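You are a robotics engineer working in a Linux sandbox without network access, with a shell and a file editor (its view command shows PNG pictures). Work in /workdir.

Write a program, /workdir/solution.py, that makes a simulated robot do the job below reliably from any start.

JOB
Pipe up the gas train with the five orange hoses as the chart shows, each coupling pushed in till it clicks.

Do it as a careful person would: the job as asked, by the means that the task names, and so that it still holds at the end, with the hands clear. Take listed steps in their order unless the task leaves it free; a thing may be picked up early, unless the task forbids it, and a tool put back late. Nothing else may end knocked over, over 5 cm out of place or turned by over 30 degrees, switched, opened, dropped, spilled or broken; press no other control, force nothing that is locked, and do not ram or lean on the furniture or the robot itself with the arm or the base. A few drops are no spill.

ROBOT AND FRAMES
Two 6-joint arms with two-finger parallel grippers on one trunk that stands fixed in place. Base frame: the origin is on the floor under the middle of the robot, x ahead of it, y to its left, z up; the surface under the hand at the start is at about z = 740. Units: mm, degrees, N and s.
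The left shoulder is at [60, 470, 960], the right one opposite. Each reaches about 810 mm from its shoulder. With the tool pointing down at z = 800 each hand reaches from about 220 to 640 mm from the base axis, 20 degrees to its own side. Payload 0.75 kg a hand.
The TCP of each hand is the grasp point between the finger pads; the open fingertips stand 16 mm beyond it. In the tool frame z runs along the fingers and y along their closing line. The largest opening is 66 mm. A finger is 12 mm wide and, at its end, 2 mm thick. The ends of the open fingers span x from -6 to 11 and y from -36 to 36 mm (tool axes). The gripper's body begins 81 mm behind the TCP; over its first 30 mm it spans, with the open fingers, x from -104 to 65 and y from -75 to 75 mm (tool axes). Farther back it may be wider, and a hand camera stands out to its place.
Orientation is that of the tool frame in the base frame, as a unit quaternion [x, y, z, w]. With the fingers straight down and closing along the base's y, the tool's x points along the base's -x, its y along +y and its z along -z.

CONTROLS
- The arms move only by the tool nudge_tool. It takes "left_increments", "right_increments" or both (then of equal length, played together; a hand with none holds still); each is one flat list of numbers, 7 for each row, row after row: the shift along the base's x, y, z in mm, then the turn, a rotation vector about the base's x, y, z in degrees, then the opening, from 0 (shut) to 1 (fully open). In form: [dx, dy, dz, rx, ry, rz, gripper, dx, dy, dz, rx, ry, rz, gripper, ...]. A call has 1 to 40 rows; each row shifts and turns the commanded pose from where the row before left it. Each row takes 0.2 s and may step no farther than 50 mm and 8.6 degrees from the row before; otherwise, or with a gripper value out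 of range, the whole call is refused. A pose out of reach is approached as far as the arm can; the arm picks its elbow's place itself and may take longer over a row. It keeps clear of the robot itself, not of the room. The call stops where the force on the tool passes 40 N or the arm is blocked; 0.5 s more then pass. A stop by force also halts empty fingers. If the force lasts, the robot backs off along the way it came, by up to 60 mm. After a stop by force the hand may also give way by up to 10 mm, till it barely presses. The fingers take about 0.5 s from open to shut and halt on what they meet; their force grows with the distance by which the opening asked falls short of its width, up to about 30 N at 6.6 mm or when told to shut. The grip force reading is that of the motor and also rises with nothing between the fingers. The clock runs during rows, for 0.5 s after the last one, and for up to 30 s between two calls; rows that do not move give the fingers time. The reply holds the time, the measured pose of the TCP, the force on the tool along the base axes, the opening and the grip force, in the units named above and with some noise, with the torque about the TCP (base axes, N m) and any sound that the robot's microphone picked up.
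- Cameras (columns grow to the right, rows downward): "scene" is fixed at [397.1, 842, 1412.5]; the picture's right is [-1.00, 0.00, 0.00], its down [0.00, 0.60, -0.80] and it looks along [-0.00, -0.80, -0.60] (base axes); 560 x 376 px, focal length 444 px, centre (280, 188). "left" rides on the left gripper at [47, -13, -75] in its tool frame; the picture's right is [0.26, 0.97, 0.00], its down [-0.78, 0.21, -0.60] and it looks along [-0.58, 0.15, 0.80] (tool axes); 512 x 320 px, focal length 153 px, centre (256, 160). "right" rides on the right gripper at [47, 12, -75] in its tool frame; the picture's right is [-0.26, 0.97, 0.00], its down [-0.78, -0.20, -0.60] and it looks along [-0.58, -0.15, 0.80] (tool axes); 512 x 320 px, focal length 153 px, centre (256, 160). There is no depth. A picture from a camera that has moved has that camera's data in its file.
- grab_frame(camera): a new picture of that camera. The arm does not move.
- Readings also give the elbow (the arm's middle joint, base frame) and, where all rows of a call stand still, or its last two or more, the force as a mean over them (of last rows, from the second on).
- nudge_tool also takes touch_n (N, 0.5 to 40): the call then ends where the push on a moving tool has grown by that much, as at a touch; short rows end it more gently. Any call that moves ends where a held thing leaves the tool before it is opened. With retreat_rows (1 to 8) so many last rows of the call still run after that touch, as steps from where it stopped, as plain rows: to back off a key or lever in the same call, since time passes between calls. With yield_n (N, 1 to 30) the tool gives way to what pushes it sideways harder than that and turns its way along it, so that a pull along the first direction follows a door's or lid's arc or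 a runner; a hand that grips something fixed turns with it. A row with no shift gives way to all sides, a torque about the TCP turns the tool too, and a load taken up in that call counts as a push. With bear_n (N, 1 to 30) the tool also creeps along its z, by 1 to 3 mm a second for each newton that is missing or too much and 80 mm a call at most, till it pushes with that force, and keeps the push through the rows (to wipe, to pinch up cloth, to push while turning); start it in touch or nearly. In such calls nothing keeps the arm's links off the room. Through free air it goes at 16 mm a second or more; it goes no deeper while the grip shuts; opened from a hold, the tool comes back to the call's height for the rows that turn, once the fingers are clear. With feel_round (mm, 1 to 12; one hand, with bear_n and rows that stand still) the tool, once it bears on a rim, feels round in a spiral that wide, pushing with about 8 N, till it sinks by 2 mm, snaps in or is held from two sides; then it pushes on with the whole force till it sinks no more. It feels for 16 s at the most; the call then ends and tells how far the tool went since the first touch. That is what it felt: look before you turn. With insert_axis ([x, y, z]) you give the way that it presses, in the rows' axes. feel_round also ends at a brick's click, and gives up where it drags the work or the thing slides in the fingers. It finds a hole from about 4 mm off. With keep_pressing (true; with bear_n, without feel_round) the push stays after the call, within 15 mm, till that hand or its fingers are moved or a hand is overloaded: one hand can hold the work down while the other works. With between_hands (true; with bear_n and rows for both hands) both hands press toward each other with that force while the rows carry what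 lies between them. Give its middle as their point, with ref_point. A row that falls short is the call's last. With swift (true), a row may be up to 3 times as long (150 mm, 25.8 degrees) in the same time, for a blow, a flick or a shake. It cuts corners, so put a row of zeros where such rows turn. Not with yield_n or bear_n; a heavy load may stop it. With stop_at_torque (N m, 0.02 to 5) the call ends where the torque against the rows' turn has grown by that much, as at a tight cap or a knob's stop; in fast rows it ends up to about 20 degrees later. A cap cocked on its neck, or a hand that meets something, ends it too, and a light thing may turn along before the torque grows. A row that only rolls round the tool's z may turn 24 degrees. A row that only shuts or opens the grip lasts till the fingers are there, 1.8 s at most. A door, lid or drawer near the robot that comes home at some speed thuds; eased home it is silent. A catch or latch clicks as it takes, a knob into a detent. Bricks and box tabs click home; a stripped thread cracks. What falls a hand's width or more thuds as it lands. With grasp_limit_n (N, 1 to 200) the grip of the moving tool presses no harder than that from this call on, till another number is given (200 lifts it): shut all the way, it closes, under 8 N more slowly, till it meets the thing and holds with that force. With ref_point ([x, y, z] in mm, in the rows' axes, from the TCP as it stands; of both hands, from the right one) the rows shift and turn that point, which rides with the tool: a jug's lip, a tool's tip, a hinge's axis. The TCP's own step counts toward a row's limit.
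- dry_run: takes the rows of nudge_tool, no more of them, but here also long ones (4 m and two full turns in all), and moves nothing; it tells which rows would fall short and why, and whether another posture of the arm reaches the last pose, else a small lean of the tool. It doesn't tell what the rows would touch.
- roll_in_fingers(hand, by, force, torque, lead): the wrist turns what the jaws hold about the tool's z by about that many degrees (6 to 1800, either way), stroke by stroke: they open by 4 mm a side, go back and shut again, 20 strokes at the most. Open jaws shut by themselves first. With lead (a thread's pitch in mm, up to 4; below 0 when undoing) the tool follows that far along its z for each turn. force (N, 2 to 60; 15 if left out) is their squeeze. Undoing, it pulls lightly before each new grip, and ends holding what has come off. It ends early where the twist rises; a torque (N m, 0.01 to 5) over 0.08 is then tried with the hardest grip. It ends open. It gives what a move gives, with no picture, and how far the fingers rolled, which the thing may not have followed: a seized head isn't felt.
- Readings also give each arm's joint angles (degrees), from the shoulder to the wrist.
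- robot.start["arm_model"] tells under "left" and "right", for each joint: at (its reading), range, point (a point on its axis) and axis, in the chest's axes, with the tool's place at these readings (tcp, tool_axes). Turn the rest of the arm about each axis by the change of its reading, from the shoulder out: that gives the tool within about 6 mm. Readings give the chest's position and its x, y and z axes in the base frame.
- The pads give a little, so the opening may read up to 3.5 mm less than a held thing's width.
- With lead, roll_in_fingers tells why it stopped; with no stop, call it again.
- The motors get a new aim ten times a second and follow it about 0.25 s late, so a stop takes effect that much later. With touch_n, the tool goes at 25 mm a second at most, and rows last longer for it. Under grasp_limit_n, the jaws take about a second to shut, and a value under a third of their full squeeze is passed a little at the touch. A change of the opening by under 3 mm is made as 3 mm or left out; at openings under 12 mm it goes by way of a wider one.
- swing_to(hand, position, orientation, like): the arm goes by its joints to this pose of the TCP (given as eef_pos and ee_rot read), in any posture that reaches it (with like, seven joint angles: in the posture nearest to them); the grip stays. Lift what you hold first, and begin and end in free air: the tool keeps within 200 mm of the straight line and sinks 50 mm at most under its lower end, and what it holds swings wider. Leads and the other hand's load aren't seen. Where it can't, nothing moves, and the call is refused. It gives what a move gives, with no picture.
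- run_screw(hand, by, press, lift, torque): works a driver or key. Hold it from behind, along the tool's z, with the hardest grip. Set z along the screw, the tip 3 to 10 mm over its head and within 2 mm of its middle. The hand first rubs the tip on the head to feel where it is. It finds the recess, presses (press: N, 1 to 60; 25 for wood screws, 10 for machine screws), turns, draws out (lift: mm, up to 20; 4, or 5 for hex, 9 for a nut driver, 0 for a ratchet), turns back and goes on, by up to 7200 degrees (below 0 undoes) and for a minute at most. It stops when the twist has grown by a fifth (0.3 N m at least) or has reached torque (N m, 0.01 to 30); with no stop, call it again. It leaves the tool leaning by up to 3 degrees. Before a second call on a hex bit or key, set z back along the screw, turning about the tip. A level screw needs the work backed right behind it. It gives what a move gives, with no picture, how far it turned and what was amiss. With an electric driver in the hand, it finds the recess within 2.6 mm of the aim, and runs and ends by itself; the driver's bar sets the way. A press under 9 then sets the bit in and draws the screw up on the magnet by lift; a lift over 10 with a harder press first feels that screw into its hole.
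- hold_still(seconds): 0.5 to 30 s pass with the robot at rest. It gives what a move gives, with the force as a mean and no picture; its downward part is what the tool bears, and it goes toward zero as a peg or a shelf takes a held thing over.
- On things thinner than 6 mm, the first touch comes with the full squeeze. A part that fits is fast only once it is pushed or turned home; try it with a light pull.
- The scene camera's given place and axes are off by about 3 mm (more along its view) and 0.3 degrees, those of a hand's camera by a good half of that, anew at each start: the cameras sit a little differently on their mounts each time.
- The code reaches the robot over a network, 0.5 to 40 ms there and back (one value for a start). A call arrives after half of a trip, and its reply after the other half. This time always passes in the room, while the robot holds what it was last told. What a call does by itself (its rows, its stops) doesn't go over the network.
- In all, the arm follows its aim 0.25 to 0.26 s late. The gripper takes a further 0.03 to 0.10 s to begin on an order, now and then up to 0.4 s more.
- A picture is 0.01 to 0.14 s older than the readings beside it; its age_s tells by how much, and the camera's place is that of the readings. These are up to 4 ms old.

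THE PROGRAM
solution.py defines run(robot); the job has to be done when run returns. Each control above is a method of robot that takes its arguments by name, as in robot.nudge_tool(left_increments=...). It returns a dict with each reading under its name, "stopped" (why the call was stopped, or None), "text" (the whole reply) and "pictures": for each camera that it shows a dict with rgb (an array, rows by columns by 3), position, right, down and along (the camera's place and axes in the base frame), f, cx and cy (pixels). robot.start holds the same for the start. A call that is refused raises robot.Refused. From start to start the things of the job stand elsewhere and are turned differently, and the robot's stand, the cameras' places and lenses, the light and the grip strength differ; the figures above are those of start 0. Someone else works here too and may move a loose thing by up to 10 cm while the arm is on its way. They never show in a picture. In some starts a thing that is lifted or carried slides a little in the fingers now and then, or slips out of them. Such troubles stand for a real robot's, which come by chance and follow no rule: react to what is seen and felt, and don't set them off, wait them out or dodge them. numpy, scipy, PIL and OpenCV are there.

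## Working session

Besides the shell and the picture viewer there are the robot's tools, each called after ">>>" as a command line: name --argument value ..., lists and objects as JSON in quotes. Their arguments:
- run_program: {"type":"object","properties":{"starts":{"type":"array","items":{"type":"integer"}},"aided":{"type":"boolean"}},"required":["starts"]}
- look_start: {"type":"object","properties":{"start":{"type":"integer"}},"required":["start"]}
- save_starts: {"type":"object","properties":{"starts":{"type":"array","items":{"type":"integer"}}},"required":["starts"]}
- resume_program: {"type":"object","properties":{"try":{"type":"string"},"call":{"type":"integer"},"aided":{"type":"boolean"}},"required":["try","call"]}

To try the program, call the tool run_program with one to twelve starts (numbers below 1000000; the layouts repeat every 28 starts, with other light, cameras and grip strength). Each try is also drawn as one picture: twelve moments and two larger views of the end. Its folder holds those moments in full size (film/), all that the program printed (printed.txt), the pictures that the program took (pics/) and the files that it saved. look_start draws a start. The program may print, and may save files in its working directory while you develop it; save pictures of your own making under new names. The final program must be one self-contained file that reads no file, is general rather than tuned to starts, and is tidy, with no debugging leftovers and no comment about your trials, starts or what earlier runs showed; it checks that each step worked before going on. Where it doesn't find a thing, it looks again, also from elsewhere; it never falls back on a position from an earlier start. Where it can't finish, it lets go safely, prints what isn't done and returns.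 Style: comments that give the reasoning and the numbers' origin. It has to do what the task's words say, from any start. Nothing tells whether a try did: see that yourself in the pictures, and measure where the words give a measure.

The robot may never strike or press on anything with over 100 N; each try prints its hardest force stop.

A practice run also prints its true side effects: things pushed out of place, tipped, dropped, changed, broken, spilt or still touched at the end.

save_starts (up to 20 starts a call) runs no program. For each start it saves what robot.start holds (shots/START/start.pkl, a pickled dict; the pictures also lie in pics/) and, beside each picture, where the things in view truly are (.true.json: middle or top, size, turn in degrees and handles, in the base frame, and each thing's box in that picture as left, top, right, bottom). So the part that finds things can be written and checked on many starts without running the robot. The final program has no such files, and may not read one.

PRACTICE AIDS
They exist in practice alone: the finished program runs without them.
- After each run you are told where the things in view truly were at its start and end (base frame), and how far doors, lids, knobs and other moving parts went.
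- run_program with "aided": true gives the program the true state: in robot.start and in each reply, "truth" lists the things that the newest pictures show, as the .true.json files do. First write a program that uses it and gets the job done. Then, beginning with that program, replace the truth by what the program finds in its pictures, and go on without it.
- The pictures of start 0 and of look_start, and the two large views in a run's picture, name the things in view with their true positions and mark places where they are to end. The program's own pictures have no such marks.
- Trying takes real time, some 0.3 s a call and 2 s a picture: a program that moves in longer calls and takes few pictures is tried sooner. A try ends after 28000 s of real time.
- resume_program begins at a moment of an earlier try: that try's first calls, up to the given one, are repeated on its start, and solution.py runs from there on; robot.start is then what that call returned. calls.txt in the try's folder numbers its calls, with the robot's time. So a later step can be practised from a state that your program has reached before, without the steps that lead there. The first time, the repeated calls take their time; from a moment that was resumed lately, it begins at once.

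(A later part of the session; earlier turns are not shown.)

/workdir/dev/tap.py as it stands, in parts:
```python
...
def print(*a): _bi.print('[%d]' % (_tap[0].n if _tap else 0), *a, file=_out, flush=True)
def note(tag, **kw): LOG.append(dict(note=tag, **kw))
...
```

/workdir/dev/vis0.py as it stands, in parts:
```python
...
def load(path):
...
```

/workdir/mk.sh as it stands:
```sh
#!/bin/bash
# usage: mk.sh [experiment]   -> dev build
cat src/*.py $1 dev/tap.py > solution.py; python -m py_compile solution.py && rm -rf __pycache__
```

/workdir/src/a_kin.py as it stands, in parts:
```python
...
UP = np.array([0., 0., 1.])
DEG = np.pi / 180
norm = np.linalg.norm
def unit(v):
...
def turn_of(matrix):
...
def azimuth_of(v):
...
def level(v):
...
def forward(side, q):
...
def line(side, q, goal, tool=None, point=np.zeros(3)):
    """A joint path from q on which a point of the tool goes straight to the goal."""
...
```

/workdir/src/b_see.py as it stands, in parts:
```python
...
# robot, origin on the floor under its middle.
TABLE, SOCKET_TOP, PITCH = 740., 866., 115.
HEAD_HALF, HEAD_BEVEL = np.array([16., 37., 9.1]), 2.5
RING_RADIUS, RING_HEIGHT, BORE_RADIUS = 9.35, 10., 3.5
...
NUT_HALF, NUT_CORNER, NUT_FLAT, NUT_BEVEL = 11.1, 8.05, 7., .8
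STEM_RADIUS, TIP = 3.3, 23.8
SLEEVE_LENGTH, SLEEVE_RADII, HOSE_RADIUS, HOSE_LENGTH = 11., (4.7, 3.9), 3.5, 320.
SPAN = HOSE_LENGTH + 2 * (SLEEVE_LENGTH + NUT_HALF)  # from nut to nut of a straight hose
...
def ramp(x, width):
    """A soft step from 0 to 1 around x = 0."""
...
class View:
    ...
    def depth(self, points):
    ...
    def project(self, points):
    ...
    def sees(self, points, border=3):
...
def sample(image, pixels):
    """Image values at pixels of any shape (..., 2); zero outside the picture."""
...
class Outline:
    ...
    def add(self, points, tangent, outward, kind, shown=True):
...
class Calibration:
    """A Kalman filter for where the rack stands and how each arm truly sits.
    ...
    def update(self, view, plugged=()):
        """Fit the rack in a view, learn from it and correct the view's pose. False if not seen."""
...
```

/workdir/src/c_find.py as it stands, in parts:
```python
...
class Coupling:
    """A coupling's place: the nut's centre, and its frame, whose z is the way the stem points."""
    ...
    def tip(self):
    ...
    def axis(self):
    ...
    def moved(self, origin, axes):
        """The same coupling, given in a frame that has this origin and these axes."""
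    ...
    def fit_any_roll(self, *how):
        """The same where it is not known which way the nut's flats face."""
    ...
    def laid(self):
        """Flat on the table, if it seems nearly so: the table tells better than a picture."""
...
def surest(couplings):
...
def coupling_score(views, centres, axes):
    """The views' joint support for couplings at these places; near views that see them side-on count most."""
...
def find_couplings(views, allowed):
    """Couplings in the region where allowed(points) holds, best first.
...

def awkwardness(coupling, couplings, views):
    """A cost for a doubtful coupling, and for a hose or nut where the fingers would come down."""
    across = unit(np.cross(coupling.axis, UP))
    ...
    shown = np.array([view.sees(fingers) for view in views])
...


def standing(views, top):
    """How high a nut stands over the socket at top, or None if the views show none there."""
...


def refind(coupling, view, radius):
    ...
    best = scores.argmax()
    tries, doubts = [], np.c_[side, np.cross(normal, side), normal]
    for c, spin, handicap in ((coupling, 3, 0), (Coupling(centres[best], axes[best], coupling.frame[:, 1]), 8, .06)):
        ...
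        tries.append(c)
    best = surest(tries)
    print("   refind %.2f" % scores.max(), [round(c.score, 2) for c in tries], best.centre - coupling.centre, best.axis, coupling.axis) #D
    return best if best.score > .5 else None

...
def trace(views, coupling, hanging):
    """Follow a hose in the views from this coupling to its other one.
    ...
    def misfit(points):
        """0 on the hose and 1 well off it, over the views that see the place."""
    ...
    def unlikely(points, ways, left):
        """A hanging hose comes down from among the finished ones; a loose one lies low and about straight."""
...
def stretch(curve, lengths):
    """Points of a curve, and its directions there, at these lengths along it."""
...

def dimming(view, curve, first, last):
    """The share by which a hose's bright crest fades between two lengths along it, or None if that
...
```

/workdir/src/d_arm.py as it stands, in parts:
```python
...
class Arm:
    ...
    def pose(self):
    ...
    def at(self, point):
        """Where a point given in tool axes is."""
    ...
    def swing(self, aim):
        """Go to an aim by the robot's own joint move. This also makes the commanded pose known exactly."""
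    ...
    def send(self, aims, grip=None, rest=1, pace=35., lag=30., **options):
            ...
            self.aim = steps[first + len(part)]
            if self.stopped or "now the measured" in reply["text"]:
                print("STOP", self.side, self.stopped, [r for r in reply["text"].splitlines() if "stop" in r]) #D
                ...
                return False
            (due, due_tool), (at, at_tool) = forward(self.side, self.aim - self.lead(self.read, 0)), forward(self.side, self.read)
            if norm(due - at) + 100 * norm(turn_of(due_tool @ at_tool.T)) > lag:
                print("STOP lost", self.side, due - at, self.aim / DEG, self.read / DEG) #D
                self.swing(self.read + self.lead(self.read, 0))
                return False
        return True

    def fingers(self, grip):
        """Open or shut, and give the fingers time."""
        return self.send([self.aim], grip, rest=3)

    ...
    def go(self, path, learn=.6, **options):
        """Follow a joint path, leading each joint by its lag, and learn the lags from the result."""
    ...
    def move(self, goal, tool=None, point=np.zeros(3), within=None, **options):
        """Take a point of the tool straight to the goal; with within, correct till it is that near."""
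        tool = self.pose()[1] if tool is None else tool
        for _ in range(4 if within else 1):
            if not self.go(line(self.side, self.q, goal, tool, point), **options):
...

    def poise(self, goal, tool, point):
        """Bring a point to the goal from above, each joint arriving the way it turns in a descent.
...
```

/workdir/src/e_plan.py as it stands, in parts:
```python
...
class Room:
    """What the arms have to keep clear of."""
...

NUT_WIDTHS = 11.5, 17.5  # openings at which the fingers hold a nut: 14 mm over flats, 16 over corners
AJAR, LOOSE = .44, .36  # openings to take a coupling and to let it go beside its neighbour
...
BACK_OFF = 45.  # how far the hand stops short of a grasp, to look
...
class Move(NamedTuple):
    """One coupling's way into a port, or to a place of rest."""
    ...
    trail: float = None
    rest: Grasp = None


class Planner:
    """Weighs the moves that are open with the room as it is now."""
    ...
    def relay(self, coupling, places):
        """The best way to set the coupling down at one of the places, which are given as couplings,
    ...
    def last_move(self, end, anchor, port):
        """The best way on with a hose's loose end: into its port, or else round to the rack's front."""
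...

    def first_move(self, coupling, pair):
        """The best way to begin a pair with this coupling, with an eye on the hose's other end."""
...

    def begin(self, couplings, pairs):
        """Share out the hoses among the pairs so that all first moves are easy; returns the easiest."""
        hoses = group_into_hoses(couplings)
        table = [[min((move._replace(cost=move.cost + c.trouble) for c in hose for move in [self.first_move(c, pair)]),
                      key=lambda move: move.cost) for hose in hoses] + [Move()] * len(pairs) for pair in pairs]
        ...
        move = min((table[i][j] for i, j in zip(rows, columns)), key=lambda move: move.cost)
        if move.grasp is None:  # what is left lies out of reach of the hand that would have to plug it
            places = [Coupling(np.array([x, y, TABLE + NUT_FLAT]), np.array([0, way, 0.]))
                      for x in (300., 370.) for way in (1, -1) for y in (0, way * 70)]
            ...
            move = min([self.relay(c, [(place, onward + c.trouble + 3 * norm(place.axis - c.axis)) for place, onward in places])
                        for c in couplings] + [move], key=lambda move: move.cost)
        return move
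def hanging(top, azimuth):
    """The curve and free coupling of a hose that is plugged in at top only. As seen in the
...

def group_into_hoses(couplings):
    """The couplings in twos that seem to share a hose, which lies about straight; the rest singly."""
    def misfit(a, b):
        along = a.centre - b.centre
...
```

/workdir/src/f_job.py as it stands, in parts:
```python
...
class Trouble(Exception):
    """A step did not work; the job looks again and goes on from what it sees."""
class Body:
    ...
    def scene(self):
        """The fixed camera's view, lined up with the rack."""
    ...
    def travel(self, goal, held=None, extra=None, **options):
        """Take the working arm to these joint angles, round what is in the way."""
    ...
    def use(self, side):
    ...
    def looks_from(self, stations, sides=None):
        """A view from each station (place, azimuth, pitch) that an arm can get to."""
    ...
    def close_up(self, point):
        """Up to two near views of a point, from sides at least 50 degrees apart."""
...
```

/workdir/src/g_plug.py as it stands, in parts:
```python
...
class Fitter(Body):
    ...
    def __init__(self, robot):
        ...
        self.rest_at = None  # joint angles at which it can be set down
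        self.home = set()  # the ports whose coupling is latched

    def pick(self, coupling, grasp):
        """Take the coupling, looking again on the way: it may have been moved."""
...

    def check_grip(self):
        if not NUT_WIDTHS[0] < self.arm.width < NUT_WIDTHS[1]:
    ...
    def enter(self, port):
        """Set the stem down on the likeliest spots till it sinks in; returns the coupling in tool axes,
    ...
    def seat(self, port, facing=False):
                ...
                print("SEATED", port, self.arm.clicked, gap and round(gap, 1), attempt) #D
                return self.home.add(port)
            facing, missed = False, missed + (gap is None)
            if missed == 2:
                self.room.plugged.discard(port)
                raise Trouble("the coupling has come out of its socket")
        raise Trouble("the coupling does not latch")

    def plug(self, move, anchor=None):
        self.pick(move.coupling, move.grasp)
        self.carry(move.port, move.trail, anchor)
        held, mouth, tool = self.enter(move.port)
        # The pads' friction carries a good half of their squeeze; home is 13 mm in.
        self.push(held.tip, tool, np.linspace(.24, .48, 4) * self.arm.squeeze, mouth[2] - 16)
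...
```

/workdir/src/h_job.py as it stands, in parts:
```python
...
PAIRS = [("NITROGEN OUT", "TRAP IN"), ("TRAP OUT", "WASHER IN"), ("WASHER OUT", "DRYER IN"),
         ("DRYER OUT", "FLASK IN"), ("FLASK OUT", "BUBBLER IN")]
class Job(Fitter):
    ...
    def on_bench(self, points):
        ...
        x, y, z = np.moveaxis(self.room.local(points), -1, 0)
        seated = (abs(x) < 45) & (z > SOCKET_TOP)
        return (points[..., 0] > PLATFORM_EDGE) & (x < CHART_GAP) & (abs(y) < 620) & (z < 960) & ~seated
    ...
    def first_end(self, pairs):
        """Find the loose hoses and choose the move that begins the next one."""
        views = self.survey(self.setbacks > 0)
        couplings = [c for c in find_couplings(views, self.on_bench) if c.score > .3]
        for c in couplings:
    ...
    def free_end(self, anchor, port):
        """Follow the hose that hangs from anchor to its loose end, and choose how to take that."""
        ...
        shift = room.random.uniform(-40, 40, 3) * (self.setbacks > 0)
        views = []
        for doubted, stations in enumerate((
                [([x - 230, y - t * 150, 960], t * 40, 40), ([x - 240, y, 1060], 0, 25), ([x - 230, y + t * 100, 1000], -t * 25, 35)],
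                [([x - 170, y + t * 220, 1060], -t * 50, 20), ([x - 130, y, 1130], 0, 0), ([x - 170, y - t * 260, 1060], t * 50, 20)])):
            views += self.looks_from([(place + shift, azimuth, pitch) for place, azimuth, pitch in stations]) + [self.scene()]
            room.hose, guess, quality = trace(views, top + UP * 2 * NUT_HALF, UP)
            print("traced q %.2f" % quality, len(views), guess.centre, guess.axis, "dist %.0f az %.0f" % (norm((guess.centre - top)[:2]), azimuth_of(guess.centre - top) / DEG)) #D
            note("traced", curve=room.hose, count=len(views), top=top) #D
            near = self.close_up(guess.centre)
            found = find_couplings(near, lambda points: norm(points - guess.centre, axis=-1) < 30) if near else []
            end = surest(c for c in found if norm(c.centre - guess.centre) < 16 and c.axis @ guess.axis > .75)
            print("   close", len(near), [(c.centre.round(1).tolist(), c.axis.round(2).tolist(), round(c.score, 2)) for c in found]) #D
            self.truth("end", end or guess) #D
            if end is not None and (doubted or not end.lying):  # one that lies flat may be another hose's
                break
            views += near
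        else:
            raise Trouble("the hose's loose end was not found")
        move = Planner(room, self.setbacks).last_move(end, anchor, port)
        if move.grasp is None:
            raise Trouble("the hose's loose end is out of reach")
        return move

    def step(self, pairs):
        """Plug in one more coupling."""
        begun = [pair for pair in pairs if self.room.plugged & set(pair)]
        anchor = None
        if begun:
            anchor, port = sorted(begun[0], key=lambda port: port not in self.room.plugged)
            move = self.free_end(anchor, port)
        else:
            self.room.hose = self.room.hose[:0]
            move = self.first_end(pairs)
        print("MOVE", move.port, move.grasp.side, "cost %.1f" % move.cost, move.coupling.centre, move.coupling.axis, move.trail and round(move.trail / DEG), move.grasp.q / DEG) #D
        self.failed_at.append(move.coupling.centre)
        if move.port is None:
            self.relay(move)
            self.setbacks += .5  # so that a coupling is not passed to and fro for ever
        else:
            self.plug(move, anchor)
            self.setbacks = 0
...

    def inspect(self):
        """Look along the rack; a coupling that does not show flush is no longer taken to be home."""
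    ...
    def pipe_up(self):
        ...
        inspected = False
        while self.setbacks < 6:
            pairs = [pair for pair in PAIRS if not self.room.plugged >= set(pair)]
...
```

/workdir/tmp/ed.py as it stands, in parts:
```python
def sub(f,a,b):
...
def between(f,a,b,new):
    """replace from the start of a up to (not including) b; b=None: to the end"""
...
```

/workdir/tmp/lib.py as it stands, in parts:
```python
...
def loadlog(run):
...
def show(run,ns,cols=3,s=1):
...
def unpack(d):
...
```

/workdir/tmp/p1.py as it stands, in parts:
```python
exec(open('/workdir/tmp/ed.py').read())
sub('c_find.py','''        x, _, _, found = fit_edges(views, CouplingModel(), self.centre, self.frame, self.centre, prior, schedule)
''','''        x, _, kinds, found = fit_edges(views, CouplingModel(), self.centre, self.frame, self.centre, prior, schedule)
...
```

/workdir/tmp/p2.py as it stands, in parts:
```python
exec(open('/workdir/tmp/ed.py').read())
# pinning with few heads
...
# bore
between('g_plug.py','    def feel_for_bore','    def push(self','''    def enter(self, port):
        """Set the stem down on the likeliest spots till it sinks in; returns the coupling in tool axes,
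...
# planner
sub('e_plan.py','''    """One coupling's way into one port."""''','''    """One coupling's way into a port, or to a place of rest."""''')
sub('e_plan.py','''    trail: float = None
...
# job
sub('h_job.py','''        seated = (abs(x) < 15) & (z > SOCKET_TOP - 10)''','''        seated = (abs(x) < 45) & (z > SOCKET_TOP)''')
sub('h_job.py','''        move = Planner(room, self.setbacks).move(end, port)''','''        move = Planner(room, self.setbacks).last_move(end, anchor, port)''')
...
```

```bash
cd /workdir; python - <<'E'
exec(open('/workdir/tmp/ed.py').read())
# ---- finding
between('c_find.py','def awkwardness(','def standing(','')
between('c_find.py','def dimming(',None,'''class Hose(NamedTuple):
    """A loose hose: its curve from tip to tip, the couplings found on it, and how surely it is seen."""
    curve: np.ndarray
    ends: list
    quality: float


def find_hoses(views, allowed):
    hoses = []
    for c in find_couplings(views, allowed):
        own = [hose for hose in hoses if len(hose.ends) == 1 and norm(hose.curve[-1] - c.tip) < 25]
        if own:
            own[0].ends.append(c)
        elif c.score > .3:
            curve, other, quality = trace(views, c, hanging=False)
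            hoses.append(Hose(np.vstack([c.tip, curve[:-1], other.centre, other.tip]), [c], quality))
    return hoses


def dimming(view, curve, lengths):
    """The share by which a hose's bright crest fades over these lengths along it, or None if that
    does not show. The crest is the way along the hose whose dimmest point is brightest."""
    bare = TIP + NUT_HALF + SLEEVE_LENGTH
    points, ways = stretch(curve, np.arange(max(lengths[0] - 12, bare), min(lengths[-1] + 12, bare + HOSE_LENGTH - 8)))
    if len(points) < 12:
        return .1  # only its nut is there, which either hides the other hose or does not
    if not view.sees(points).all():
        return None
    band = points[:, None] + np.arange(-6, 6.1, .4)[:, None] * unit(np.cross(ways, UP))[:, None]
    glow = sample(view.red - view.pale, view.project(band))
    crest = glow[0]
    for row in glow[1:]:
        crest = np.minimum(row, np.max([crest, np.r_[crest[1:], 0], np.r_[0, crest[:-1]]], 0))
    return 1 - crest.max() / max(min(glow[:4].max(), glow[-4:].max()), .01)


def crossing(views, hose, other):
    """Where two hoses meet and the chance that the first lies under the second; None if they don't.
    The lower one is dimmed there by the upper one's shadow, though only by some 5 per cent."""
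    lengths = np.arange(0, SPAN + 2 * TIP, 2.)
    points, others = stretch(hose.curve, lengths)[0], stretch(other.curve, lengths)[0]
    near = norm(points[:, None, :2] - others[:, :2], axis=2) < 8
    if not near.any():
        return None
    dims = [(dimming(view, hose.curve, lengths[near.any(1)]), dimming(view, other.curve, lengths[near.any(0)])) for view in views]
    lead = [own - others for own, others in dims if own is not None and others is not None]
    return points[near.any(1)].mean(0), .1 + .8 * ramp(np.mean(lead or [0]), .12)


def awkwardness(coupling, hose, hoses, views):
    """A cost for beginning with this coupling: for doubt, for things where the fingers would come
    down, and for hoses on top. These slide down the lifted one to its far end, swinging about their
    own end, and must not go over the table's edge. A hose that is near the edge comes first."""
    across = unit(np.cross(coupling.axis, UP))
    fingers = coupling.centre - UP * 2 + [a * coupling.axis + b * across for a in (-12, -4, 4) for b in (-17, -12, 12, 17)]
    shown = np.array([view.sees(fingers) for view in views])
    orange = (shown * [sample(view.orange, view.project(fingers)) for view in views]).sum(0) / (shown.sum(0) + .5)
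    cost = (4 * orange.max() + 4 * (not coupling.lying) + 6 * max(.7 - coupling.score, 0) + 15 * max(.75 - hose.quality, 0)
            - 3 * (hose.curve[:, 0].min() < TABLE_EDGE + 20))
    far = hose.curve[-1 if coupling is hose.ends[0] else 0]
    for other in (other for other in hoses if other is not hose and other.quality > .65):
        cost += 3 * any(norm(fingers - c.centre, axis=1).min() < 13 for c in other.ends)
        place, under = crossing(views, hose, other) or (far, 0)
        for pivot in other.curve[[0, -1]]:
            swung = pivot + unit(far - pivot) * SPAN
            cost += under * (2 + 10 * ramp(norm(pivot - place) - SPAN / 2, 150) * ramp(TABLE_EDGE + 20 - swung[0], 100))
    return cost


def confirmed(guess, views):
    """A coupling as near views bear it out, or None. In the hand's shadow its nut may be as grey as
    the table, so the edges count more than its whiteness."""
    if not views:
        return None
    c = guess.fit_any_roll(views, 3, 8, 6)
    print("   close", len(views), c.centre, c.axis, "%.2f %.2f" % (c.score, coupling_score(views, c.centre, c.axis))) #D
    return c if c.score + .5 * coupling_score(views, c.centre, c.axis) > .45 else None
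''')
sub('a_kin.py','TABLE, SOCKET_TOP, PITCH = 740., 866., 115.','TABLE, SOCKET_TOP, PITCH = 740., 866., 115.\nTABLE_EDGE = 210.  # about where the table begins, in the base frame')
between('c_find.py','    tries, doubts = [], np.c_[side','    best = surest(tries)','''    moved = Coupling(centres[best], axes[best], coupling.frame[:, 1])
    guesses, tries, doubts = [(coupling, 3, 0), (moved, 8, .06)], [], np.c_[side, np.cross(normal, side), normal]
    if coupling.lying and moved.laid() is moved:  # it seems to rest on a hose, but may be on the table after all
        sight = moved.centre - view.eye
        guesses.append((Coupling(view.eye + sight * (TABLE + NUT_FLAT - view.eye[2]) / sight[2], level(moved.axis)), 8, .02))
    for c, spin, handicap in guesses:
        c = c.laid().fit_any_roll([view], (2.5, 2.5, 1 if c.laid() is not c else 2), (2, 2, spin), 6, doubts)
        support = coupling_score([view], c.centre, c.axis)
        c.score = (c.score + .5 * support - handicap) * (support > .08)
        tries.append(c)
''')
# ---- arm
between('d_arm.py','            if self.stopped or "now the measured"','    def fingers(','''            (due, due_tool), (at, at_tool) = forward(self.side, self.aim - self.lead(self.read, 0)), forward(self.side, self.read)
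            if self.stopped or "now the measured" in reply["text"] or norm(due - at) + 100 * norm(turn_of(due_tool @ at_tool.T)) > lag:
                print("STOP", self.side, self.stopped, [r for r in reply["text"].splitlines() if "stop" in r], due - at) #D
                stopped, self.aim = self.stopped, self.read.copy()
                self.swing(self.read + self.lead(self.read, 0))  # the commanded pose is no longer known
                self.stopped = stopped
                return False
        return True

''')
between('d_arm.py','        tool = self.pose()[1] if tool is None else tool\n','    def poise(','''        tool, miss = self.pose()[1] if tool is None else tool, np.inf
        for _ in range(4 if within else 1):
            learnt = {way: lead.copy() for way, lead in self.learnt.items()}
            if not self.go(line(self.side, self.q, goal, tool, point), **options):
                return False
            miss, before = norm(self.at(point) - goal), miss
            if miss > max(before - .3, 3):  # something is in the way, which teaches nothing about the joints
                self.learnt = learnt
                break
            if within and miss < within:
                break
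        return True

''')
# ---- planning
sub('e_plan.py','NUT_WIDTHS = 11.5, 17.5  # openings at which the fingers hold a nut: 14 mm over flats, 16 over corners',
 '''# Openings at which the fingers hold a nut (14 mm over flats, 16 over corners); the pads give 3.5 mm at most.
NUT_WIDTHS = 10., 17.5''')
sub('e_plan.py','''    rest: Grasp = None
''','''    rest: Grasp = None
    bare: bool = False  # the "coupling" is a stretch of bare hose
''')
sub('e_plan.py','''    def first_move(self, coupling, pair):''','''    def draw_out(self, anchor, port):
        """The best way to take the hanging hose by its middle and hang it out to the rack's front."""
        hangs = [hanging(self.room.port(anchor), azimuth * DEG) for azimuth in range(135, 230, 15)]
        moves = [self.relay(Coupling(*stretch(self.room.hose, length)),
                            [(Coupling(*stretch(curve, length)), self.move(end, port).cost + self.whim * self.room.random.random())
                             for curve, end in hangs])
                 for length in (180., 210., 240.)]
        return min(moves, key=lambda move: move.cost)._replace(bare=True)

    def first_move(self, coupling, pair):''')
sub('e_plan.py','''    def begin(self, couplings, pairs):''','''    def begin(self, hoses, pairs):''')
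sub('e_plan.py','''        hoses = group_into_hoses(couplings)
''','')
sub('e_plan.py','for c in hose for move','for c in hose.ends for move')
sub('e_plan.py','''                        for c in couplings] + [move]''','''                        for hose in hoses for c in hose.ends] + [move]''')
between('e_plan.py','\n\ndef group_into_hoses',None,'')
# ---- fitter
sub('g_plug.py','''        self.home = set()  # the ports whose coupling is latched
''','''        self.home = set()  # the ports whose coupling is latched
        self.doubted = None  # a port in which a mishap may have left a coupling
''')
sub('g_plug.py','''    def check_grip(self):''','''    def pinch(self, grasp):
        """Take a hanging hose itself, well into the fingers."""
        arm = self.use(grasp.side)
        tcp, tool = forward(arm.side, grasp.q)
        self.travel(line(arm.side, grasp.q, tcp - tool[:, 2] * BACK_OFF)[-1], grip=AJAR)
        if not (arm.move(tcp + tool[:, 2] * 6, tool, within=3, pace=20.) and arm.fingers(0.) and 2 < arm.width < NUT_WIDTHS[0]):
            raise Trouble("the hose is not between the fingers")
        self.held, self.room.hose = grasp.held, self.room.hose[:0]

    def check_grip(self):''')
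sub('g_plug.py','''                return self.home.add(port)
''','''                self.home.add(port)
                self.doubted = None
                return
''')
sub('g_plug.py','''                self.room.plugged.discard(port)
                raise Trouble("the coupling has come out of its socket")''','''                self.room.plugged.discard(port)
                self.doubted = port
                raise Trouble("the coupling does not stand in its socket")''')
sub('g_plug.py','''        held, mouth, tool = self.enter(move.port)
''','''        self.doubted = move.port
        held, mouth, tool = self.enter(move.port)
''')
sub('g_plug.py','''        self.pick(move.coupling, move.grasp)
        self.rest_at = move.rest.q
''','''        if move.bare:
            self.pinch(move.grasp)
        else:
            self.pick(move.coupling, move.grasp)
        self.rest_at = move.rest.q
''')
# ---- job
between('h_job.py','        couplings = [c for c in find_couplings(views','        if move.grasp is None:\n            raise Trouble("no loose','''        hoses = find_hoses(views, self.on_bench)
        for hose in hoses:
            for c in hose.ends:
                c.trouble = awkwardness(c, hose, hoses, views) + 2 * sum(norm(c.centre - at) < 20 for at in self.failed_at)
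        print("found", [(round(h.quality, 2), [(c.centre.round().tolist(), round(c.score, 2), round(float(c.trouble), 1)) for c in h.ends]) for h in hoses]) #D
        move = Planner(self.room, self.setbacks).begin(hoses, pairs)
''')
between('h_job.py','        views = []\n        for doubted, stations','    def inspect(self):','''        views = []
        for stations in ([([x - 230, y - t * 150, 960], t * 40, 40), ([x - 240, y, 1040], 0, 38), ([x - 230, y + t * 100, 1000], -t * 25, 40)],
                         [([x - 170, y + t * 220, 1060], -t * 50, 25), ([x - 130, y, 1130], 0, 10), ([x - 170, y - t * 260, 1060], t * 50, 25)]):
            views += self.looks_from([(place + shift, azimuth, pitch) for place, azimuth, pitch in stations]) + [self.scene()]
            room.hose, guess, quality = trace(views, Coupling(top + UP * NUT_HALF, -UP), hanging=True)
            print("traced q %.2f" % quality, len(views), guess.centre, guess.axis, "dist %.0f az %.0f" % (norm((guess.centre - top)[:2]), azimuth_of(guess.centre - top) / DEG)) #D
            note("traced", curve=room.hose, count=len(views), top=top) #D
            near = self.close_up(guess.centre)
            end = confirmed(guess, near)
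            self.truth("end", end or guess) #D
            # A free end stands on its tip. One that lies flat is held down by other hoses, or is one of theirs.
            if end is not None and (end.axis[2] < -.5 or self.setbacks >= 3):
                break
            views, end = views + near, None
        planner = Planner(room, self.setbacks)
        move = Move() if end is None else planner.last_move(end, anchor, port)
        if move.grasp is None and quality > .65:
            move = planner.draw_out(anchor, port)
        if move.grasp is None:
            raise Trouble("the hose's loose end is not seen within reach")
        return move

    def left_in(self, port):
        """Look for a coupling that has stayed in this port. If it is upright it only needs a push;
        if it is askew, this returns the move that takes it and sets it in afresh."""
        top = self.room.port(port)
        c = surest(find_couplings(self.close_up(top + UP * 18), lambda points: norm(points - top - UP * 25, axis=-1) < 22))
        self.doubted = None
        print("left in", port, c and (c.centre - top, c.axis, c.score)) #D
        if c is None or norm((c.tip - top)[:2]) > 12:
            return None
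        move = Planner(self.room, self.setbacks).move(c, port)
        if c.axis[2] > -np.cos(10 * DEG) and move.grasp is not None:
            return move
        self.room.plugged.add(port)
        return None

    def step(self, pairs):
        """Plug in one more coupling, or bring one to where that can be done."""
        room = self.room
        begun = [sorted(pair, key=lambda port: port not in room.plugged) for pair in pairs if room.plugged & set(pair)]
        anchor, port = begun[0] if begun else (None, None)
        if self.doubted:
            move = self.left_in(self.doubted)
            if move is None:
                return
        elif begun:
            move = self.free_end(anchor, port)
        else:
            room.hose = room.hose[:0]
            move = self.first_end(pairs)
        print("MOVE", move.port, "bare" * move.bare, move.grasp.side, "cost %.1f" % move.cost, move.coupling.centre, move.coupling.axis, move.trail and round(move.trail / DEG), move.grasp.q / DEG) #D
        self.failed_at.append(move.coupling.centre)
        if move.port is None:
            self.relay(move)
            self.setbacks += 1  # so that a hose is not passed to and fro for ever
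            if anchor:
                room.hose = hanging(room.port(anchor), azimuth_of(forward(move.rest.side, move.rest.q)[0] - room.port(anchor)))[0]
        else:
            self.plug(move, anchor)
            self.setbacks = 0
            if move.trail is not None:
                room.hose = hanging(room.port(move.port), move.trail)[0]
        self.failed_at.pop()

''')
sub('h_job.py','while self.setbacks < 6:','while self.setbacks < 8:')
E
./mk.sh && cat > tmp/t22.py <<'E'
exec(open('/workdir/tmp/lib.py').read())
S=pickle.load(open('/workdir/tmp/sv.pkl','rb'))
for s in S:
    if (s['run'][4:],s['k']) not in [('start13',2),('start13',3),('start10',0),('start8',0),('start14',0),('start11',0),('start5',0),('start12',0)]: continue
    vs=[unpack(d) for d in s['views']];o,A=vs[-1].rack
    def ob(p):
        x,y,z=np.moveaxis((p-o)@A,-1,0);return (p[...,0]>185)&(x<90)&(abs(y)<620)&(z<960)&~((abs(x)<45)&(z>866))
    t=time.time();H=find_hoses(vs,ob);print(s['run'],s['k'],'%.1f'%(time.time()-t))
    for h in H:
        tz=min(((norm(np.array(x['centre'])-h.ends[0].centre),g['top_z']) for g in s['hoses'] for x in g['ends']))[1]
        print('   q%.2f top %d'%(h.quality,tz),[(c.centre.round().astype(int).tolist(),round(float(awkwardness(c,h,H,vs)),1)) for c in h.ends])
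E
python tmp/t22.py
```

```text
022_start5 0 5.3Traceback (most recent call last):
  File "<stdin>", line 82, in <module>
  File "<string>", line 3, in sub
AssertionError: ('/workdir/src/a_kin.py', 'TABLE, SOCKET_TOP, PITCH = 740., 866., 115.', 0)
Traceback (most recent call last):
  File "/workdir/tmp/t22.py", line 11, in <module>
    print('   q%.2f top %d'%(h.quality,tz),[(c.centre.round().astype(int).tolist(),round(float(awkwardness(c,h,H,vs)),1)) for c in h.ends])
                                                                                               ~~~~~~~~~~~^^^^^^^^^^
  File "/workdir/src/c_find.py", line 351, in awkwardness
    - 3 * (hose.curve[:, 0].min() < TABLE_EDGE + 20))
                                    ^^^^^^^^^^
NameError: name 'TABLE_EDGE' is not defined
```

```bash
cd /workdir; grep -ln "SOCKET_TOP, PITCH" src/*.py; d=$(ls -dt /tmp/bash_jobs.$UID/* | sed -n 2p); ls $d
```

```text
src/b_see.py
bak_023
bak_023b
dev
mk.sh
pics
runs
shots
solution.py
src
start0
tmp
```

```bash
cd /workdir; cat > tmp/p1.py <<'E'
exec(open('/workdir/tmp/ed.py').read())
def sub(f,a,b,_s=sub):
    try:_s(f,a,b)
    except AssertionError as e: print('FAIL',e)
def between(f,a,b,new,_s=between):
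    try:_s(f,a,b,new)
    except (AssertionError,ValueError) as e: print('FAIL',f,a,e)
sub('b_see.py','TABLE, SOCKET_TOP, PITCH = 740., 866., 115.','TABLE, SOCKET_TOP, PITCH = 740., 866., 115.\nTABLE_EDGE = 210.  # about where the table begins, in the base frame')
between('c_find.py','    tries, doubts = [], np.c_[side','    best = surest(tries)','''    moved = Coupling(centres[best], axes[best], coupling.frame[:, 1])
    guesses, tries, doubts = [(coupling, 3, 0), (moved, 8, .06)], [], np.c_[side, np.cross(normal, side), normal]
    if coupling.lying and moved.laid() is moved:  # it seems to rest on a hose, but may be on the table after all
        sight = moved.centre - view.eye
        guesses.append((Coupling(view.eye + sight * (TABLE + NUT_FLAT - view.eye[2]) / sight[2], level(moved.axis)), 8, .02))
    for c, spin, handicap in guesses:
        c = c.laid().fit_any_roll([view], (2.5, 2.5, 1 if c.laid() is not c else 2), (2, 2, spin), 6, doubts)
        support = coupling_score([view], c.centre, c.axis)
        c.score = (c.score + .5 * support - handicap) * (support > .08)
        tries.append(c)
''')
# ---- arm
between('d_arm.py','            if self.stopped or "now the measured"','    def fingers(','''            (due, due_tool), (at, at_tool) = forward(self.side, self.aim - self.lead(self.read, 0)), forward(self.side, self.read)
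            if self.stopped or "now the measured" in reply["text"] or norm(due - at) + 100 * norm(turn_of(due_tool @ at_tool.T)) > lag:
                print("STOP", self.side, self.stopped, [r for r in reply["text"].splitlines() if "stop" in r], due - at) #D
                stopped, self.aim = self.stopped, self.read.copy()
                self.swing(self.read + self.lead(self.read, 0))  # the commanded pose is no longer known
                self.stopped = stopped
                return False
        return True

''')
between('d_arm.py','        tool = self.pose()[1] if tool is None else tool\n','    def poise(','''        tool, miss = self.pose()[1] if tool is None else tool, np.inf
        for _ in range(4 if within else 1):
            learnt = {way: lead.copy() for way, lead in self.learnt.items()}
            if not self.go(line(self.side, self.q, goal, tool, point), **options):
                return False
            miss, before = norm(self.at(point) - goal), miss
            if miss > max(before - .3, 3):  # something is in the way, which teaches nothing about the joints
                self.learnt = learnt
                break
            if within and miss < within:
                break
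        return True

''')
# ---- planning
sub('e_plan.py','NUT_WIDTHS = 11.5, 17.5  # openings at which the fingers hold a nut: 14 mm over flats, 16 over corners',
 '''# Openings at which the fingers hold a nut (14 mm over flats, 16 over corners); the pads give 3.5 mm at most.
NUT_WIDTHS = 10., 17.5''')
sub('e_plan.py','''    rest: Grasp = None
''','''    rest: Grasp = None
    bare: bool = False  # the "coupling" is a stretch of bare hose
''')
sub('e_plan.py','''    def first_move(self, coupling, pair):''','''    def draw_out(self, anchor, port):
        """The best way to take the hanging hose by its middle and hang it out to the rack's front."""
        hangs = [hanging(self.room.port(anchor), azimuth * DEG) for azimuth in range(135, 230, 15)]
        moves = [self.relay(Coupling(*stretch(self.room.hose, length)),
                            [(Coupling(*stretch(curve, length)), self.move(end, port).cost + self.whim * self.room.random.random())
                             for curve, end in hangs])
                 for length in (180., 210., 240.)]
        return min(moves, key=lambda move: move.cost)._replace(bare=True)

    def first_move(self, coupling, pair):''')
sub('e_plan.py','''    def begin(self, couplings, pairs):''','''    def begin(self, hoses, pairs):''')
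sub('e_plan.py','''        hoses = group_into_hoses(couplings)
''','')
sub('e_plan.py','for c in hose for move','for c in hose.ends for move')
sub('e_plan.py','''                        for c in couplings] + [move]''','''                        for hose in hoses for c in hose.ends] + [move]''')
between('e_plan.py','\n\ndef group_into_hoses',None,'')
# ---- fitter
sub('g_plug.py','''        self.home = set()  # the ports whose coupling is latched
''','''        self.home = set()  # the ports whose coupling is latched
        self.doubted = None  # a port in which a mishap may have left a coupling
''')
sub('g_plug.py','''    def check_grip(self):''','''    def pinch(self, grasp):
        """Take a hanging hose itself, well into the fingers."""
        arm = self.use(grasp.side)
        tcp, tool = forward(arm.side, grasp.q)
        self.travel(line(arm.side, grasp.q, tcp - tool[:, 2] * BACK_OFF)[-1], grip=AJAR)
        if not (arm.move(tcp + tool[:, 2] * 6, tool, within=3, pace=20.) and arm.fingers(0.) and 2 < arm.width < NUT_WIDTHS[0]):
            raise Trouble("the hose is not between the fingers")
        self.held, self.room.hose = grasp.held, self.room.hose[:0]

    def check_grip(self):''')
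sub('g_plug.py','''                return self.home.add(port)
''','''                self.home.add(port)
                self.doubted = None
                return
''')
sub('g_plug.py','''                self.room.plugged.discard(port)
                raise Trouble("the coupling has come out of its socket")''','''                self.room.plugged.discard(port)
                self.doubted = port
                raise Trouble("the coupling does not stand in its socket")''')
sub('g_plug.py','''        held, mouth, tool = self.enter(move.port)
''','''        self.doubted = move.port
        held, mouth, tool = self.enter(move.port)
''')
sub('g_plug.py','''        self.pick(move.coupling, move.grasp)
        self.rest_at = move.rest.q
''','''        if move.bare:
            self.pinch(move.grasp)
        else:
            self.pick(move.coupling, move.grasp)
        self.rest_at = move.rest.q
''')
# ---- job
between('h_job.py','        couplings = [c for c in find_couplings(views','        if move.grasp is None:\n            raise Trouble("no loose','''        hoses = find_hoses(views, self.on_bench)
        for hose in hoses:
            for c in hose.ends:
                c.trouble = awkwardness(c, hose, hoses, views) + 2 * sum(norm(c.centre - at) < 20 for at in self.failed_at)
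        print("found", [(round(h.quality, 2), [(c.centre.round().tolist(), round(c.score, 2), round(float(c.trouble), 1)) for c in h.ends]) for h in hoses]) #D
        move = Planner(self.room, self.setbacks).begin(hoses, pairs)
''')
between('h_job.py','        views = []\n        for doubted, stations','    def inspect(self):','''        views = []
        for stations in ([([x - 230, y - t * 150, 960], t * 40, 40), ([x - 240, y, 1040], 0, 38), ([x - 230, y + t * 100, 1000], -t * 25, 40)],
                         [([x - 170, y + t * 220, 1060], -t * 50, 25), ([x - 130, y, 1130], 0, 10), ([x - 170, y - t * 260, 1060], t * 50, 25)]):
            views += self.looks_from([(place + shift, azimuth, pitch) for place, azimuth, pitch in stations]) + [self.scene()]
            room.hose, guess, quality = trace(views, Coupling(top + UP * NUT_HALF, -UP), hanging=True)
            print("traced q %.2f" % quality, len(views), guess.centre, guess.axis, "dist %.0f az %.0f" % (norm((guess.centre - top)[:2]), azimuth_of(guess.centre - top) / DEG)) #D
            note("traced", curve=room.hose, count=len(views), top=top) #D
            near = self.close_up(guess.centre)
            end = confirmed(guess, near)
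            self.truth("end", end or guess) #D
            # A free end stands on its tip. One that lies flat is held down by other hoses, or is one of theirs.
            if end is not None and (end.axis[2] < -.5 or self.setbacks >= 3):
                break
            views, end = views + near, None
        planner = Planner(room, self.setbacks)
        move = Move() if end is None else planner.last_move(end, anchor, port)
        if move.grasp is None and quality > .65:
            move = planner.draw_out(anchor, port)
        if move.grasp is None:
            raise Trouble("the hose's loose end is not seen within reach")
        return move

    def left_in(self, port):
        """Look for a coupling that has stayed in this port. If it is upright it only needs a push;
        if it is askew, this returns the move that takes it and sets it in afresh."""
        top = self.room.port(port)
        c = surest(find_couplings(self.close_up(top + UP * 18), lambda points: norm(points - top - UP * 25, axis=-1) < 22))
        self.doubted = None
        print("left in", port, c and (c.centre - top, c.axis, c.score)) #D
        if c is None or norm((c.tip - top)[:2]) > 12:
            return None
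        move = Planner(self.room, self.setbacks).move(c, port)
        if c.axis[2] > -np.cos(10 * DEG) and move.grasp is not None:
            return move
        self.room.plugged.add(port)
        return None

    def step(self, pairs):
        """Plug in one more coupling, or bring one to where that can be done."""
        room = self.room
        begun = [sorted(pair, key=lambda port: port not in room.plugged) for pair in pairs if room.plugged & set(pair)]
        anchor, port = begun[0] if begun else (None, None)
        if self.doubted:
            move = self.left_in(self.doubted)
            if move is None:
                return
        elif begun:
            move = self.free_end(anchor, port)
        else:
            room.hose = room.hose[:0]
            move = self.first_end(pairs)
        print("MOVE", move.port, "bare" * move.bare, move.grasp.side, "cost %.1f" % move.cost, move.coupling.centre, move.coupling.axis, move.trail and round(move.trail / DEG), move.grasp.q / DEG) #D
        self.failed_at.append(move.coupling.centre)
        if move.port is None:
            self.relay(move)
            self.setbacks += 1  # so that a hose is not passed to and fro for ever
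            if anchor:
                room.hose = hanging(room.port(anchor), azimuth_of(forward(move.rest.side, move.rest.q)[0] - room.port(anchor)))[0]
        else:
            self.plug(move, anchor)
            self.setbacks = 0
            if move.trail is not None:
                room.hose = hanging(room.port(move.port), move.trail)[0]
        self.failed_at.pop()

''')
sub('h_job.py','while self.setbacks < 6:','while self.setbacks < 8:')
E
python tmp/p1.py; head -7 tmp/p1.py > tmp/ed2.py; ./mk.sh && python tmp/t22.py
```

```text
022_start5 0 5.4
   q0.89 top 747 [([397, 276, 745], 0.0), ([499, -72, 749], 0.0)]
   q0.89 top 747 [([338, 74, 746], 0.0), ([403, -282, 749], 0.0)]
   q0.91 top 754 [([371, 96, 746], 0.6), ([501, -241, 756], 2.0)]
   q0.81 top 747 [([266, 229, 747], 0.0), ([268, -135, 747], 0.0)]
   q0.91 top 747 [([444, 70, 747], 10.0), ([442, -292, 750], 3.4)]
023_start10 0 6.4
   q0.90 top 751 [([395, 249, 753], 7.6)]
   q0.88 top 751 [([361, 183, 749], 2.2), ([398, -176, 753], 9.2)]
   q0.91 top 759 [([444, 206, 749], 9.6), ([374, -148, 750], 11.8)]
   q0.92 top 752 [([340, -312, 746], 8.8), ([433, 37, 751], 14.2)]
   q0.71 top 747 [([284, 281, 747], -2.3)]
   q0.90 top 752 [([338, -305, 761], 9.3)]
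023_start11 0 5.1
   q0.86 top 747 [([283, 182, 747], 0.0), ([306, -179, 755], 0.0)]
   q0.92 top 747 [([442, -70, 749], 0.0), ([438, 291, 750], 0.0)]
   q0.81 top 747 [([251, 391, 747], 0.0)]
   q0.89 top 747 [([401, 313, 748], 6.6), ([321, -40, 751], 2.2)]
   q0.89 top 750 [([319, 209, 747], 2.1), ([420, -137, 749], 6.5)]
023_start12 0 6.7
   q0.90 top 747 [([472, -89, 749], 1.8), ([427, 270, 749], 1.8)]
   q0.89 top 760 [([354, -292, 750], 6.8), ([285, 60, 756], 7.2)]
   q0.86 top 747 [([393, 207, 747], 18.3), ([276, -137, 747], 7.2)]
   q0.86 top 747 [([393, 339, 747], 11.6), ([267, -3, 746], 5.5)]
   q0.85 top 748 [([298, -392, 747], 1.5)]
   q0.86 top 747 [([390, 333, 760], 9.5)]
   q0.81 top 747 [([644, -57, 951], 14.7)]
023_start13 2 5.3
   q0.90 top 755 [([333, 159, 749], 5.0), ([481, -169, 747], 12.9)]
   q0.92 top 761 [([383, -223, 750], 1.4), ([478, 125, 748], 5.8)]
   q0.91 top 747 [([503, 424, 747], 6.4), ([452, 64, 747], 10.5)]
   q0.71 top 761 [([579, 256, 857], 9.8)]
023_start13 3 4.3
   q0.91 top 747 [([422, 71, 754], 5.2), ([504, 424, 747], 5.2)]
   q0.69 top 765 [([450, 111, 754], 1.9)]
   q0.79 top 747 [([588, 257, 847], 8.5)]
023_start14 0 5.3
   q0.90 top 751 [([339, -363, 747], 0.4), ([424, -11, 752], 2.6)]
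   q0.81 top 752 [([292, -320, 747], 2.9)]
   q0.86 top 747 [([447, -216, 747], 3.6), ([429, 146, 747], 3.6)]
   q0.85 top 747 [([243, -105, 747], 5.3), ([341, 244, 751], 9.3)]
   q0.87 top 747 [([332, -221, 747], 0.7), ([375, 138, 748], 0.1)]
023_start8 0 6.6
   q0.87 top 766 [([349, 119, 746], 12.3), ([315, -242, 747], 7.6)]
   q0.89 top 750 [([287, -45, 748], 1.4), ([446, -371, 747], 5.1)]
   q0.91 top 747 [([498, 257, 748], 4.2), ([452, -102, 748], 4.2)]
   q0.81 top 766 [([379, 119, 747], 6.9)]
   q0.89 top 757 [([323, -267, 747], 7.5), ([502, 51, 755], 15.2)]
```

```bash
cd /workdir; python - <<'E'
exec(open('/workdir/tmp/ed2.py').read())
sub('h_job.py','seated = (abs(x) < 45) & (z > SOCKET_TOP)','seated = (abs(x) < 55) & (z > SOCKET_TOP - 45)')
E
cat > tmp/t14.py <<'E'
exec(open('/workdir/tmp/lib.py').read())
import builtins
C=pickle.load(open('/workdir/tmp/ds.pkl','rb'))
R=[];print=lambda *a:None
for i,c in enumerate(C):
    if i%2!=int(sys.argv[1]): continue
    far=[unpack(d) for d in c['far']];near=[unpack(d) for d in c['near']];top=c['top'];t=time.time()
    cur,g,q=trace(far,Coupling(top+UP*NUT_HALF,-UP),True);t=time.time()-t
    row=dict(i=i,run=c['run'],n=c['n'],tilt=c['tilt'],e0=norm(g.centre-c['end']),q=q,az=g.axis[2],nn=len(near),mid=norm(cur-c['mid'],axis=1).min())
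    if near and norm(g.centre-c['curve'][-1])<30:
        f=g.fit_any_roll(near,3,8,6)
        row.update(e2=norm(f.centre-c['end']),s=f.score+.5*coupling_score(near,f.centre,f.axis),az2=f.axis[2])
    R.append(row)
pickle.dump(R,open('/workdir/tmp/q%s.pkl'%sys.argv[1],'wb'))
E
(OMP_NUM_THREADS=1 python tmp/t14.py 0 & OMP_NUM_THREADS=1 python tmp/t14.py 1; wait) 2>&1 | tail
cat > tmp/t15.py <<'E'
exec(open('/workdir/tmp/lib.py').read())
R=sorted(pickle.load(open('/workdir/tmp/q0.pkl','rb'))+pickle.load(open('/workdir/tmp/q1.pkl','rb')),key=lambda r:r['i'])
good=[r for r in R if r['tilt']<40 and 'e2' in r]
for k in('e0','e2','q','s','mid'): print(k,np.percentile([r[k] for r in good],[0,2,10,50,90,100]))
for r in R:
    if r['tilt']>40 or 'e2' not in r or r['e0']>7 or r['e2']>5 or r['s']<.55: print(' '.join('%s=%s'%(k,np.round(v,2) if not isinstance(v,str) else v) for k,v in r.items() if k not in('t',)))
E
python tmp/t15.py; cat tmp/t11.py | head -12
```

```text
e0 [0.43 0.74 1.17 2.28 4.37 7.93]
e2 [0.31 0.46 0.92 2.16 3.9  4.87]
q [0.57 0.68 0.75 0.87 0.92 0.95]
s [0.55 0.66 0.82 0.95 1.09 1.2 ]
mid [23.33 27.91 30.03 32.85 35.89 39.78]
i=25 run=022_start3 n=933 tilt=16 e0=163.57 q=0.52 az=-0.97 nn=0 mid=47.96
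i=33 run=022_start5 n=129 tilt=20 e0=0.73 q=0.91 az=-0.95 nn=2 mid=34.7 e2=2.64 s=0.55 az2=-0.96
i=36 run=022_start5 n=518 tilt=21 e0=7.02 q=0.9 az=-0.79 nn=2 mid=33.13 e2=4.87 s=0.76 az2=-0.81
i=46 run=023_start10 n=76 tilt=90 e0=21.97 q=0.91 az=-0.51 nn=2 mid=7.61 e2=20.55 s=0.21 az2=-0.48
i=47 run=023_start10 n=91 tilt=90 e0=22.89 q=0.86 az=-0.17 nn=2 mid=6.91 e2=22.57 s=0.19 az2=-0.27
i=48 run=023_start10 n=109 tilt=90 e0=8.31 q=0.92 az=-0.01 nn=2 mid=6.13
i=49 run=023_start10 n=119 tilt=90 e0=9.74 q=0.86 az=0.3 nn=2 mid=5.89 e2=11.15 s=0.24 az2=0.34
i=50 run=023_start10 n=137 tilt=90 e0=8.14 q=0.92 az=-0.16 nn=2 mid=7.07
i=51 run=023_start10 n=151 tilt=90 e0=25.04 q=0.87 az=-0.63 nn=2 mid=7.18 e2=27.39 s=0.19 az2=-0.63
i=52 run=023_start10 n=169 tilt=90 e0=22.05 q=0.91 az=-0.36 nn=2 mid=8.75 e2=20.57 s=0.23 az2=-0.37
i=53 run=023_start10 n=179 tilt=90 e0=22.92 q=0.85 az=-0.11 nn=2 mid=8.18 e2=20.04 s=0.19 az2=-0.32
i=54 run=023_start10 n=197 tilt=90 e0=8.06 q=0.91 az=-0.14 nn=2 mid=8.38
i=55 run=023_start10 n=207 tilt=90 e0=21.83 q=0.87 az=-0.35 nn=2 mid=8.38 e2=21.53 s=0.19 az2=-0.32
i=56 run=023_start10 n=225 tilt=90 e0=7.79 q=0.9 az=0.38 nn=2 mid=6.39
i=57 run=023_start10 n=240 tilt=90 e0=21.96 q=0.85 az=-0.64 nn=2 mid=7.83 e2=21.04 s=0.21 az2=-0.55
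i=94 run=023_start2 n=516 tilt=22 e0=213.75 q=0.68 az=-0.53 nn=0 mid=67.86
i=95 run=023_start2 n=521 tilt=22 e0=217.32 q=0.69 az=-0.52 nn=2 mid=64.24
i=97 run=023_start3 n=150 tilt=23 e0=114.56 q=0.72 az=-0.8 nn=2 mid=15.13
i=102 run=023_start6 n=90 tilt=22 e0=3.35 q=0.91 az=-0.94 nn=2 mid=35.1
i=103 run=023_start6 n=109 tilt=22 e0=2.73 q=0.92 az=-0.94 nn=2 mid=33.54
i=122 run=023_start9 n=265 tilt=19 e0=7.93 q=0.74 az=-0.76 nn=2 mid=31.75 e2=2.97 s=0.71 az2=-0.9
exec(open('/workdir/tmp/lib.py').read())
L=loadlog('022_start0'); B={l['n']:l['before'] for l in L if 'call' in l}[885]
st=pickle.load(open('/workdir/shots/0/start.pkl','rb'));C=Calibration(st);C.__dict__.update(B['cal']);R=Room(C);R.__dict__.update(B['room'])
t=time.time()
end=Coupling(np.array([472,140,763.]),unit(np.array([-.15,.3,-.93])))
m=Planner(R,0).last_move(end,'DRYER OUT','FLASK IN');print(m.cost,m.port,m.grasp and m.grasp.side,m.rest and forward(m.rest.side,m.rest.q)[0],time.time()-t)
R.hose=R.hose[:0];t=time.time()
cs=[Coupling(np.array([400,560,747.]),np.array([0,1.,0])),Coupling(np.array([400,200,747.]),np.array([0,-1.,0]))]
m=Planner(R,0).begin(cs,[("FLASK OUT","BUBBLER IN")]);print(m.cost,m.port,m.grasp and m.grasp.side,m.coupling.centre,m.rest and forward(m.rest.side,m.rest.q)[0],time.time()-t)
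```

```bash
cd /workdir; python - <<'E'
exec(open('/workdir/tmp/ed2.py').read())
between('c_find.py','    def misfit(points):','    def unlikely(','''    def misfit(points):
        """0 on the hose and 1 well off it, over the views; what a view can't see counts half. On the
        table, where one view is enough to fix a place, such a view has little say."""
        seen = np.array([view.sees(points) for view in views])
        off = [sample(gap, view.project(points)) * view.depth(points) / view.focal / 5 for view, gap in zip(views, gaps)]
        return np.average(np.where(seen, np.minimum(off, 1), .5), 0, np.where(seen | hanging, 1, .15))

''')
E
(OMP_NUM_THREADS=1 python tmp/t14.py 0 & OMP_NUM_THREADS=1 python tmp/t14.py 1; wait) 2>&1 | tail; python tmp/t15.py | grep -v start10
cat > tmp/t23.py <<'E'
exec(open('/workdir/tmp/lib.py').read())
C_=pickle.load(open('/workdir/tmp/ds.pkl','rb'));c=C_[47]
L=loadlog('023_start10'); B={l['n']:l['before'] for l in L if 'call' in l}[91]
st=pickle.load(open('/workdir/shots/10/start.pkl','rb'));C=Calibration(st);C.__dict__.update(B['cal']);R=Room(C);R.__dict__.update(B['room'])
R.hose,g,q=trace([unpack(d) for d in c['far']],Coupling(c['top']+UP*NUT_HALF,-UP),True)
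a=list(R.plugged)[0];port=[p for pr in PAIRS if a in pr for p in pr if p!=a][0];t=time.time()
m=Planner(R,0).draw_out(a,port);print(a,port,c['top'],m.cost,m.grasp and m.grasp.side,m.coupling.centre,m.coupling.axis,m.grasp.q/DEG,m.rest.q/DEG,forward(m.rest.side,m.rest.q)[0],time.time()-t)
h,e=hanging(c['top'],np.pi);print(np.cumsum(norm(np.diff(h,axis=0),axis=1))[-1]);print(R.hose[::3]-c['top'])
E
python tmp/t23.py
```

```text
e0 [0.53 0.78 1.16 2.27 4.06 6.34]
e2 [0.31 0.46 1.01 2.19 3.85 4.99]
q [0.57 0.7  0.78 0.91 0.96 0.99]
s [0.54 0.66 0.84 0.95 1.08 1.2 ]
mid [23.33 28.01 30.09 32.7  35.95 39.78]
i=25 run=022_start3 n=933 tilt=16 e0=157.46 q=0.5 az=-0.96 nn=0 mid=46.14
i=33 run=022_start5 n=129 tilt=20 e0=2.09 q=0.9 az=-0.96 nn=2 mid=33.91 e2=3.35 s=0.54 az2=-0.94
i=94 run=023_start2 n=516 tilt=22 e0=209.8 q=0.66 az=-0.75 nn=0 mid=67.86
i=97 run=023_start3 n=150 tilt=23 e0=115.43 q=0.69 az=-0.8 nn=2 mid=17.13
i=102 run=023_start6 n=90 tilt=22 e0=3.31 q=0.95 az=-0.94 nn=2 mid=35.1
i=103 run=023_start6 n=109 tilt=22 e0=2.82 q=0.97 az=-0.94 nn=2 mid=33.83
DRYER IN WASHER OUT [508.71 -29.57 866.  ] 2.1526004054955847 right [455.14  50.52 792.73] [-0.06  0.32 -0.95] [ 63.09  53.65  76.1  -95.34  36.11 141.1 ] [ 65.6   45.05  63.46 -38.17  45.56  99.12] [403.14  73.   883.51] 1.2233896255493164
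343.03374117346
[[   0.      0.     22.2 ]
 [   0.39    0.17   52.02]
 [   2.84   20.95   70.47]
 [  -0.57   46.03   56.15]
 [  -9.27   63.37   33.42]
 [ -15.44   72.89    5.78]
 [ -26.72   74.17  -21.87]
 [ -44.73   74.98  -45.79]
 [ -53.57   80.09  -73.27]
 [ -56.9    93.72  -99.65]
 [ -60.51  118.78 -114.73]
 [ -63.49  148.57 -115.8 ]]
```

```bash
cd /workdir; ./mk.sh
```

```text
(no output)
```

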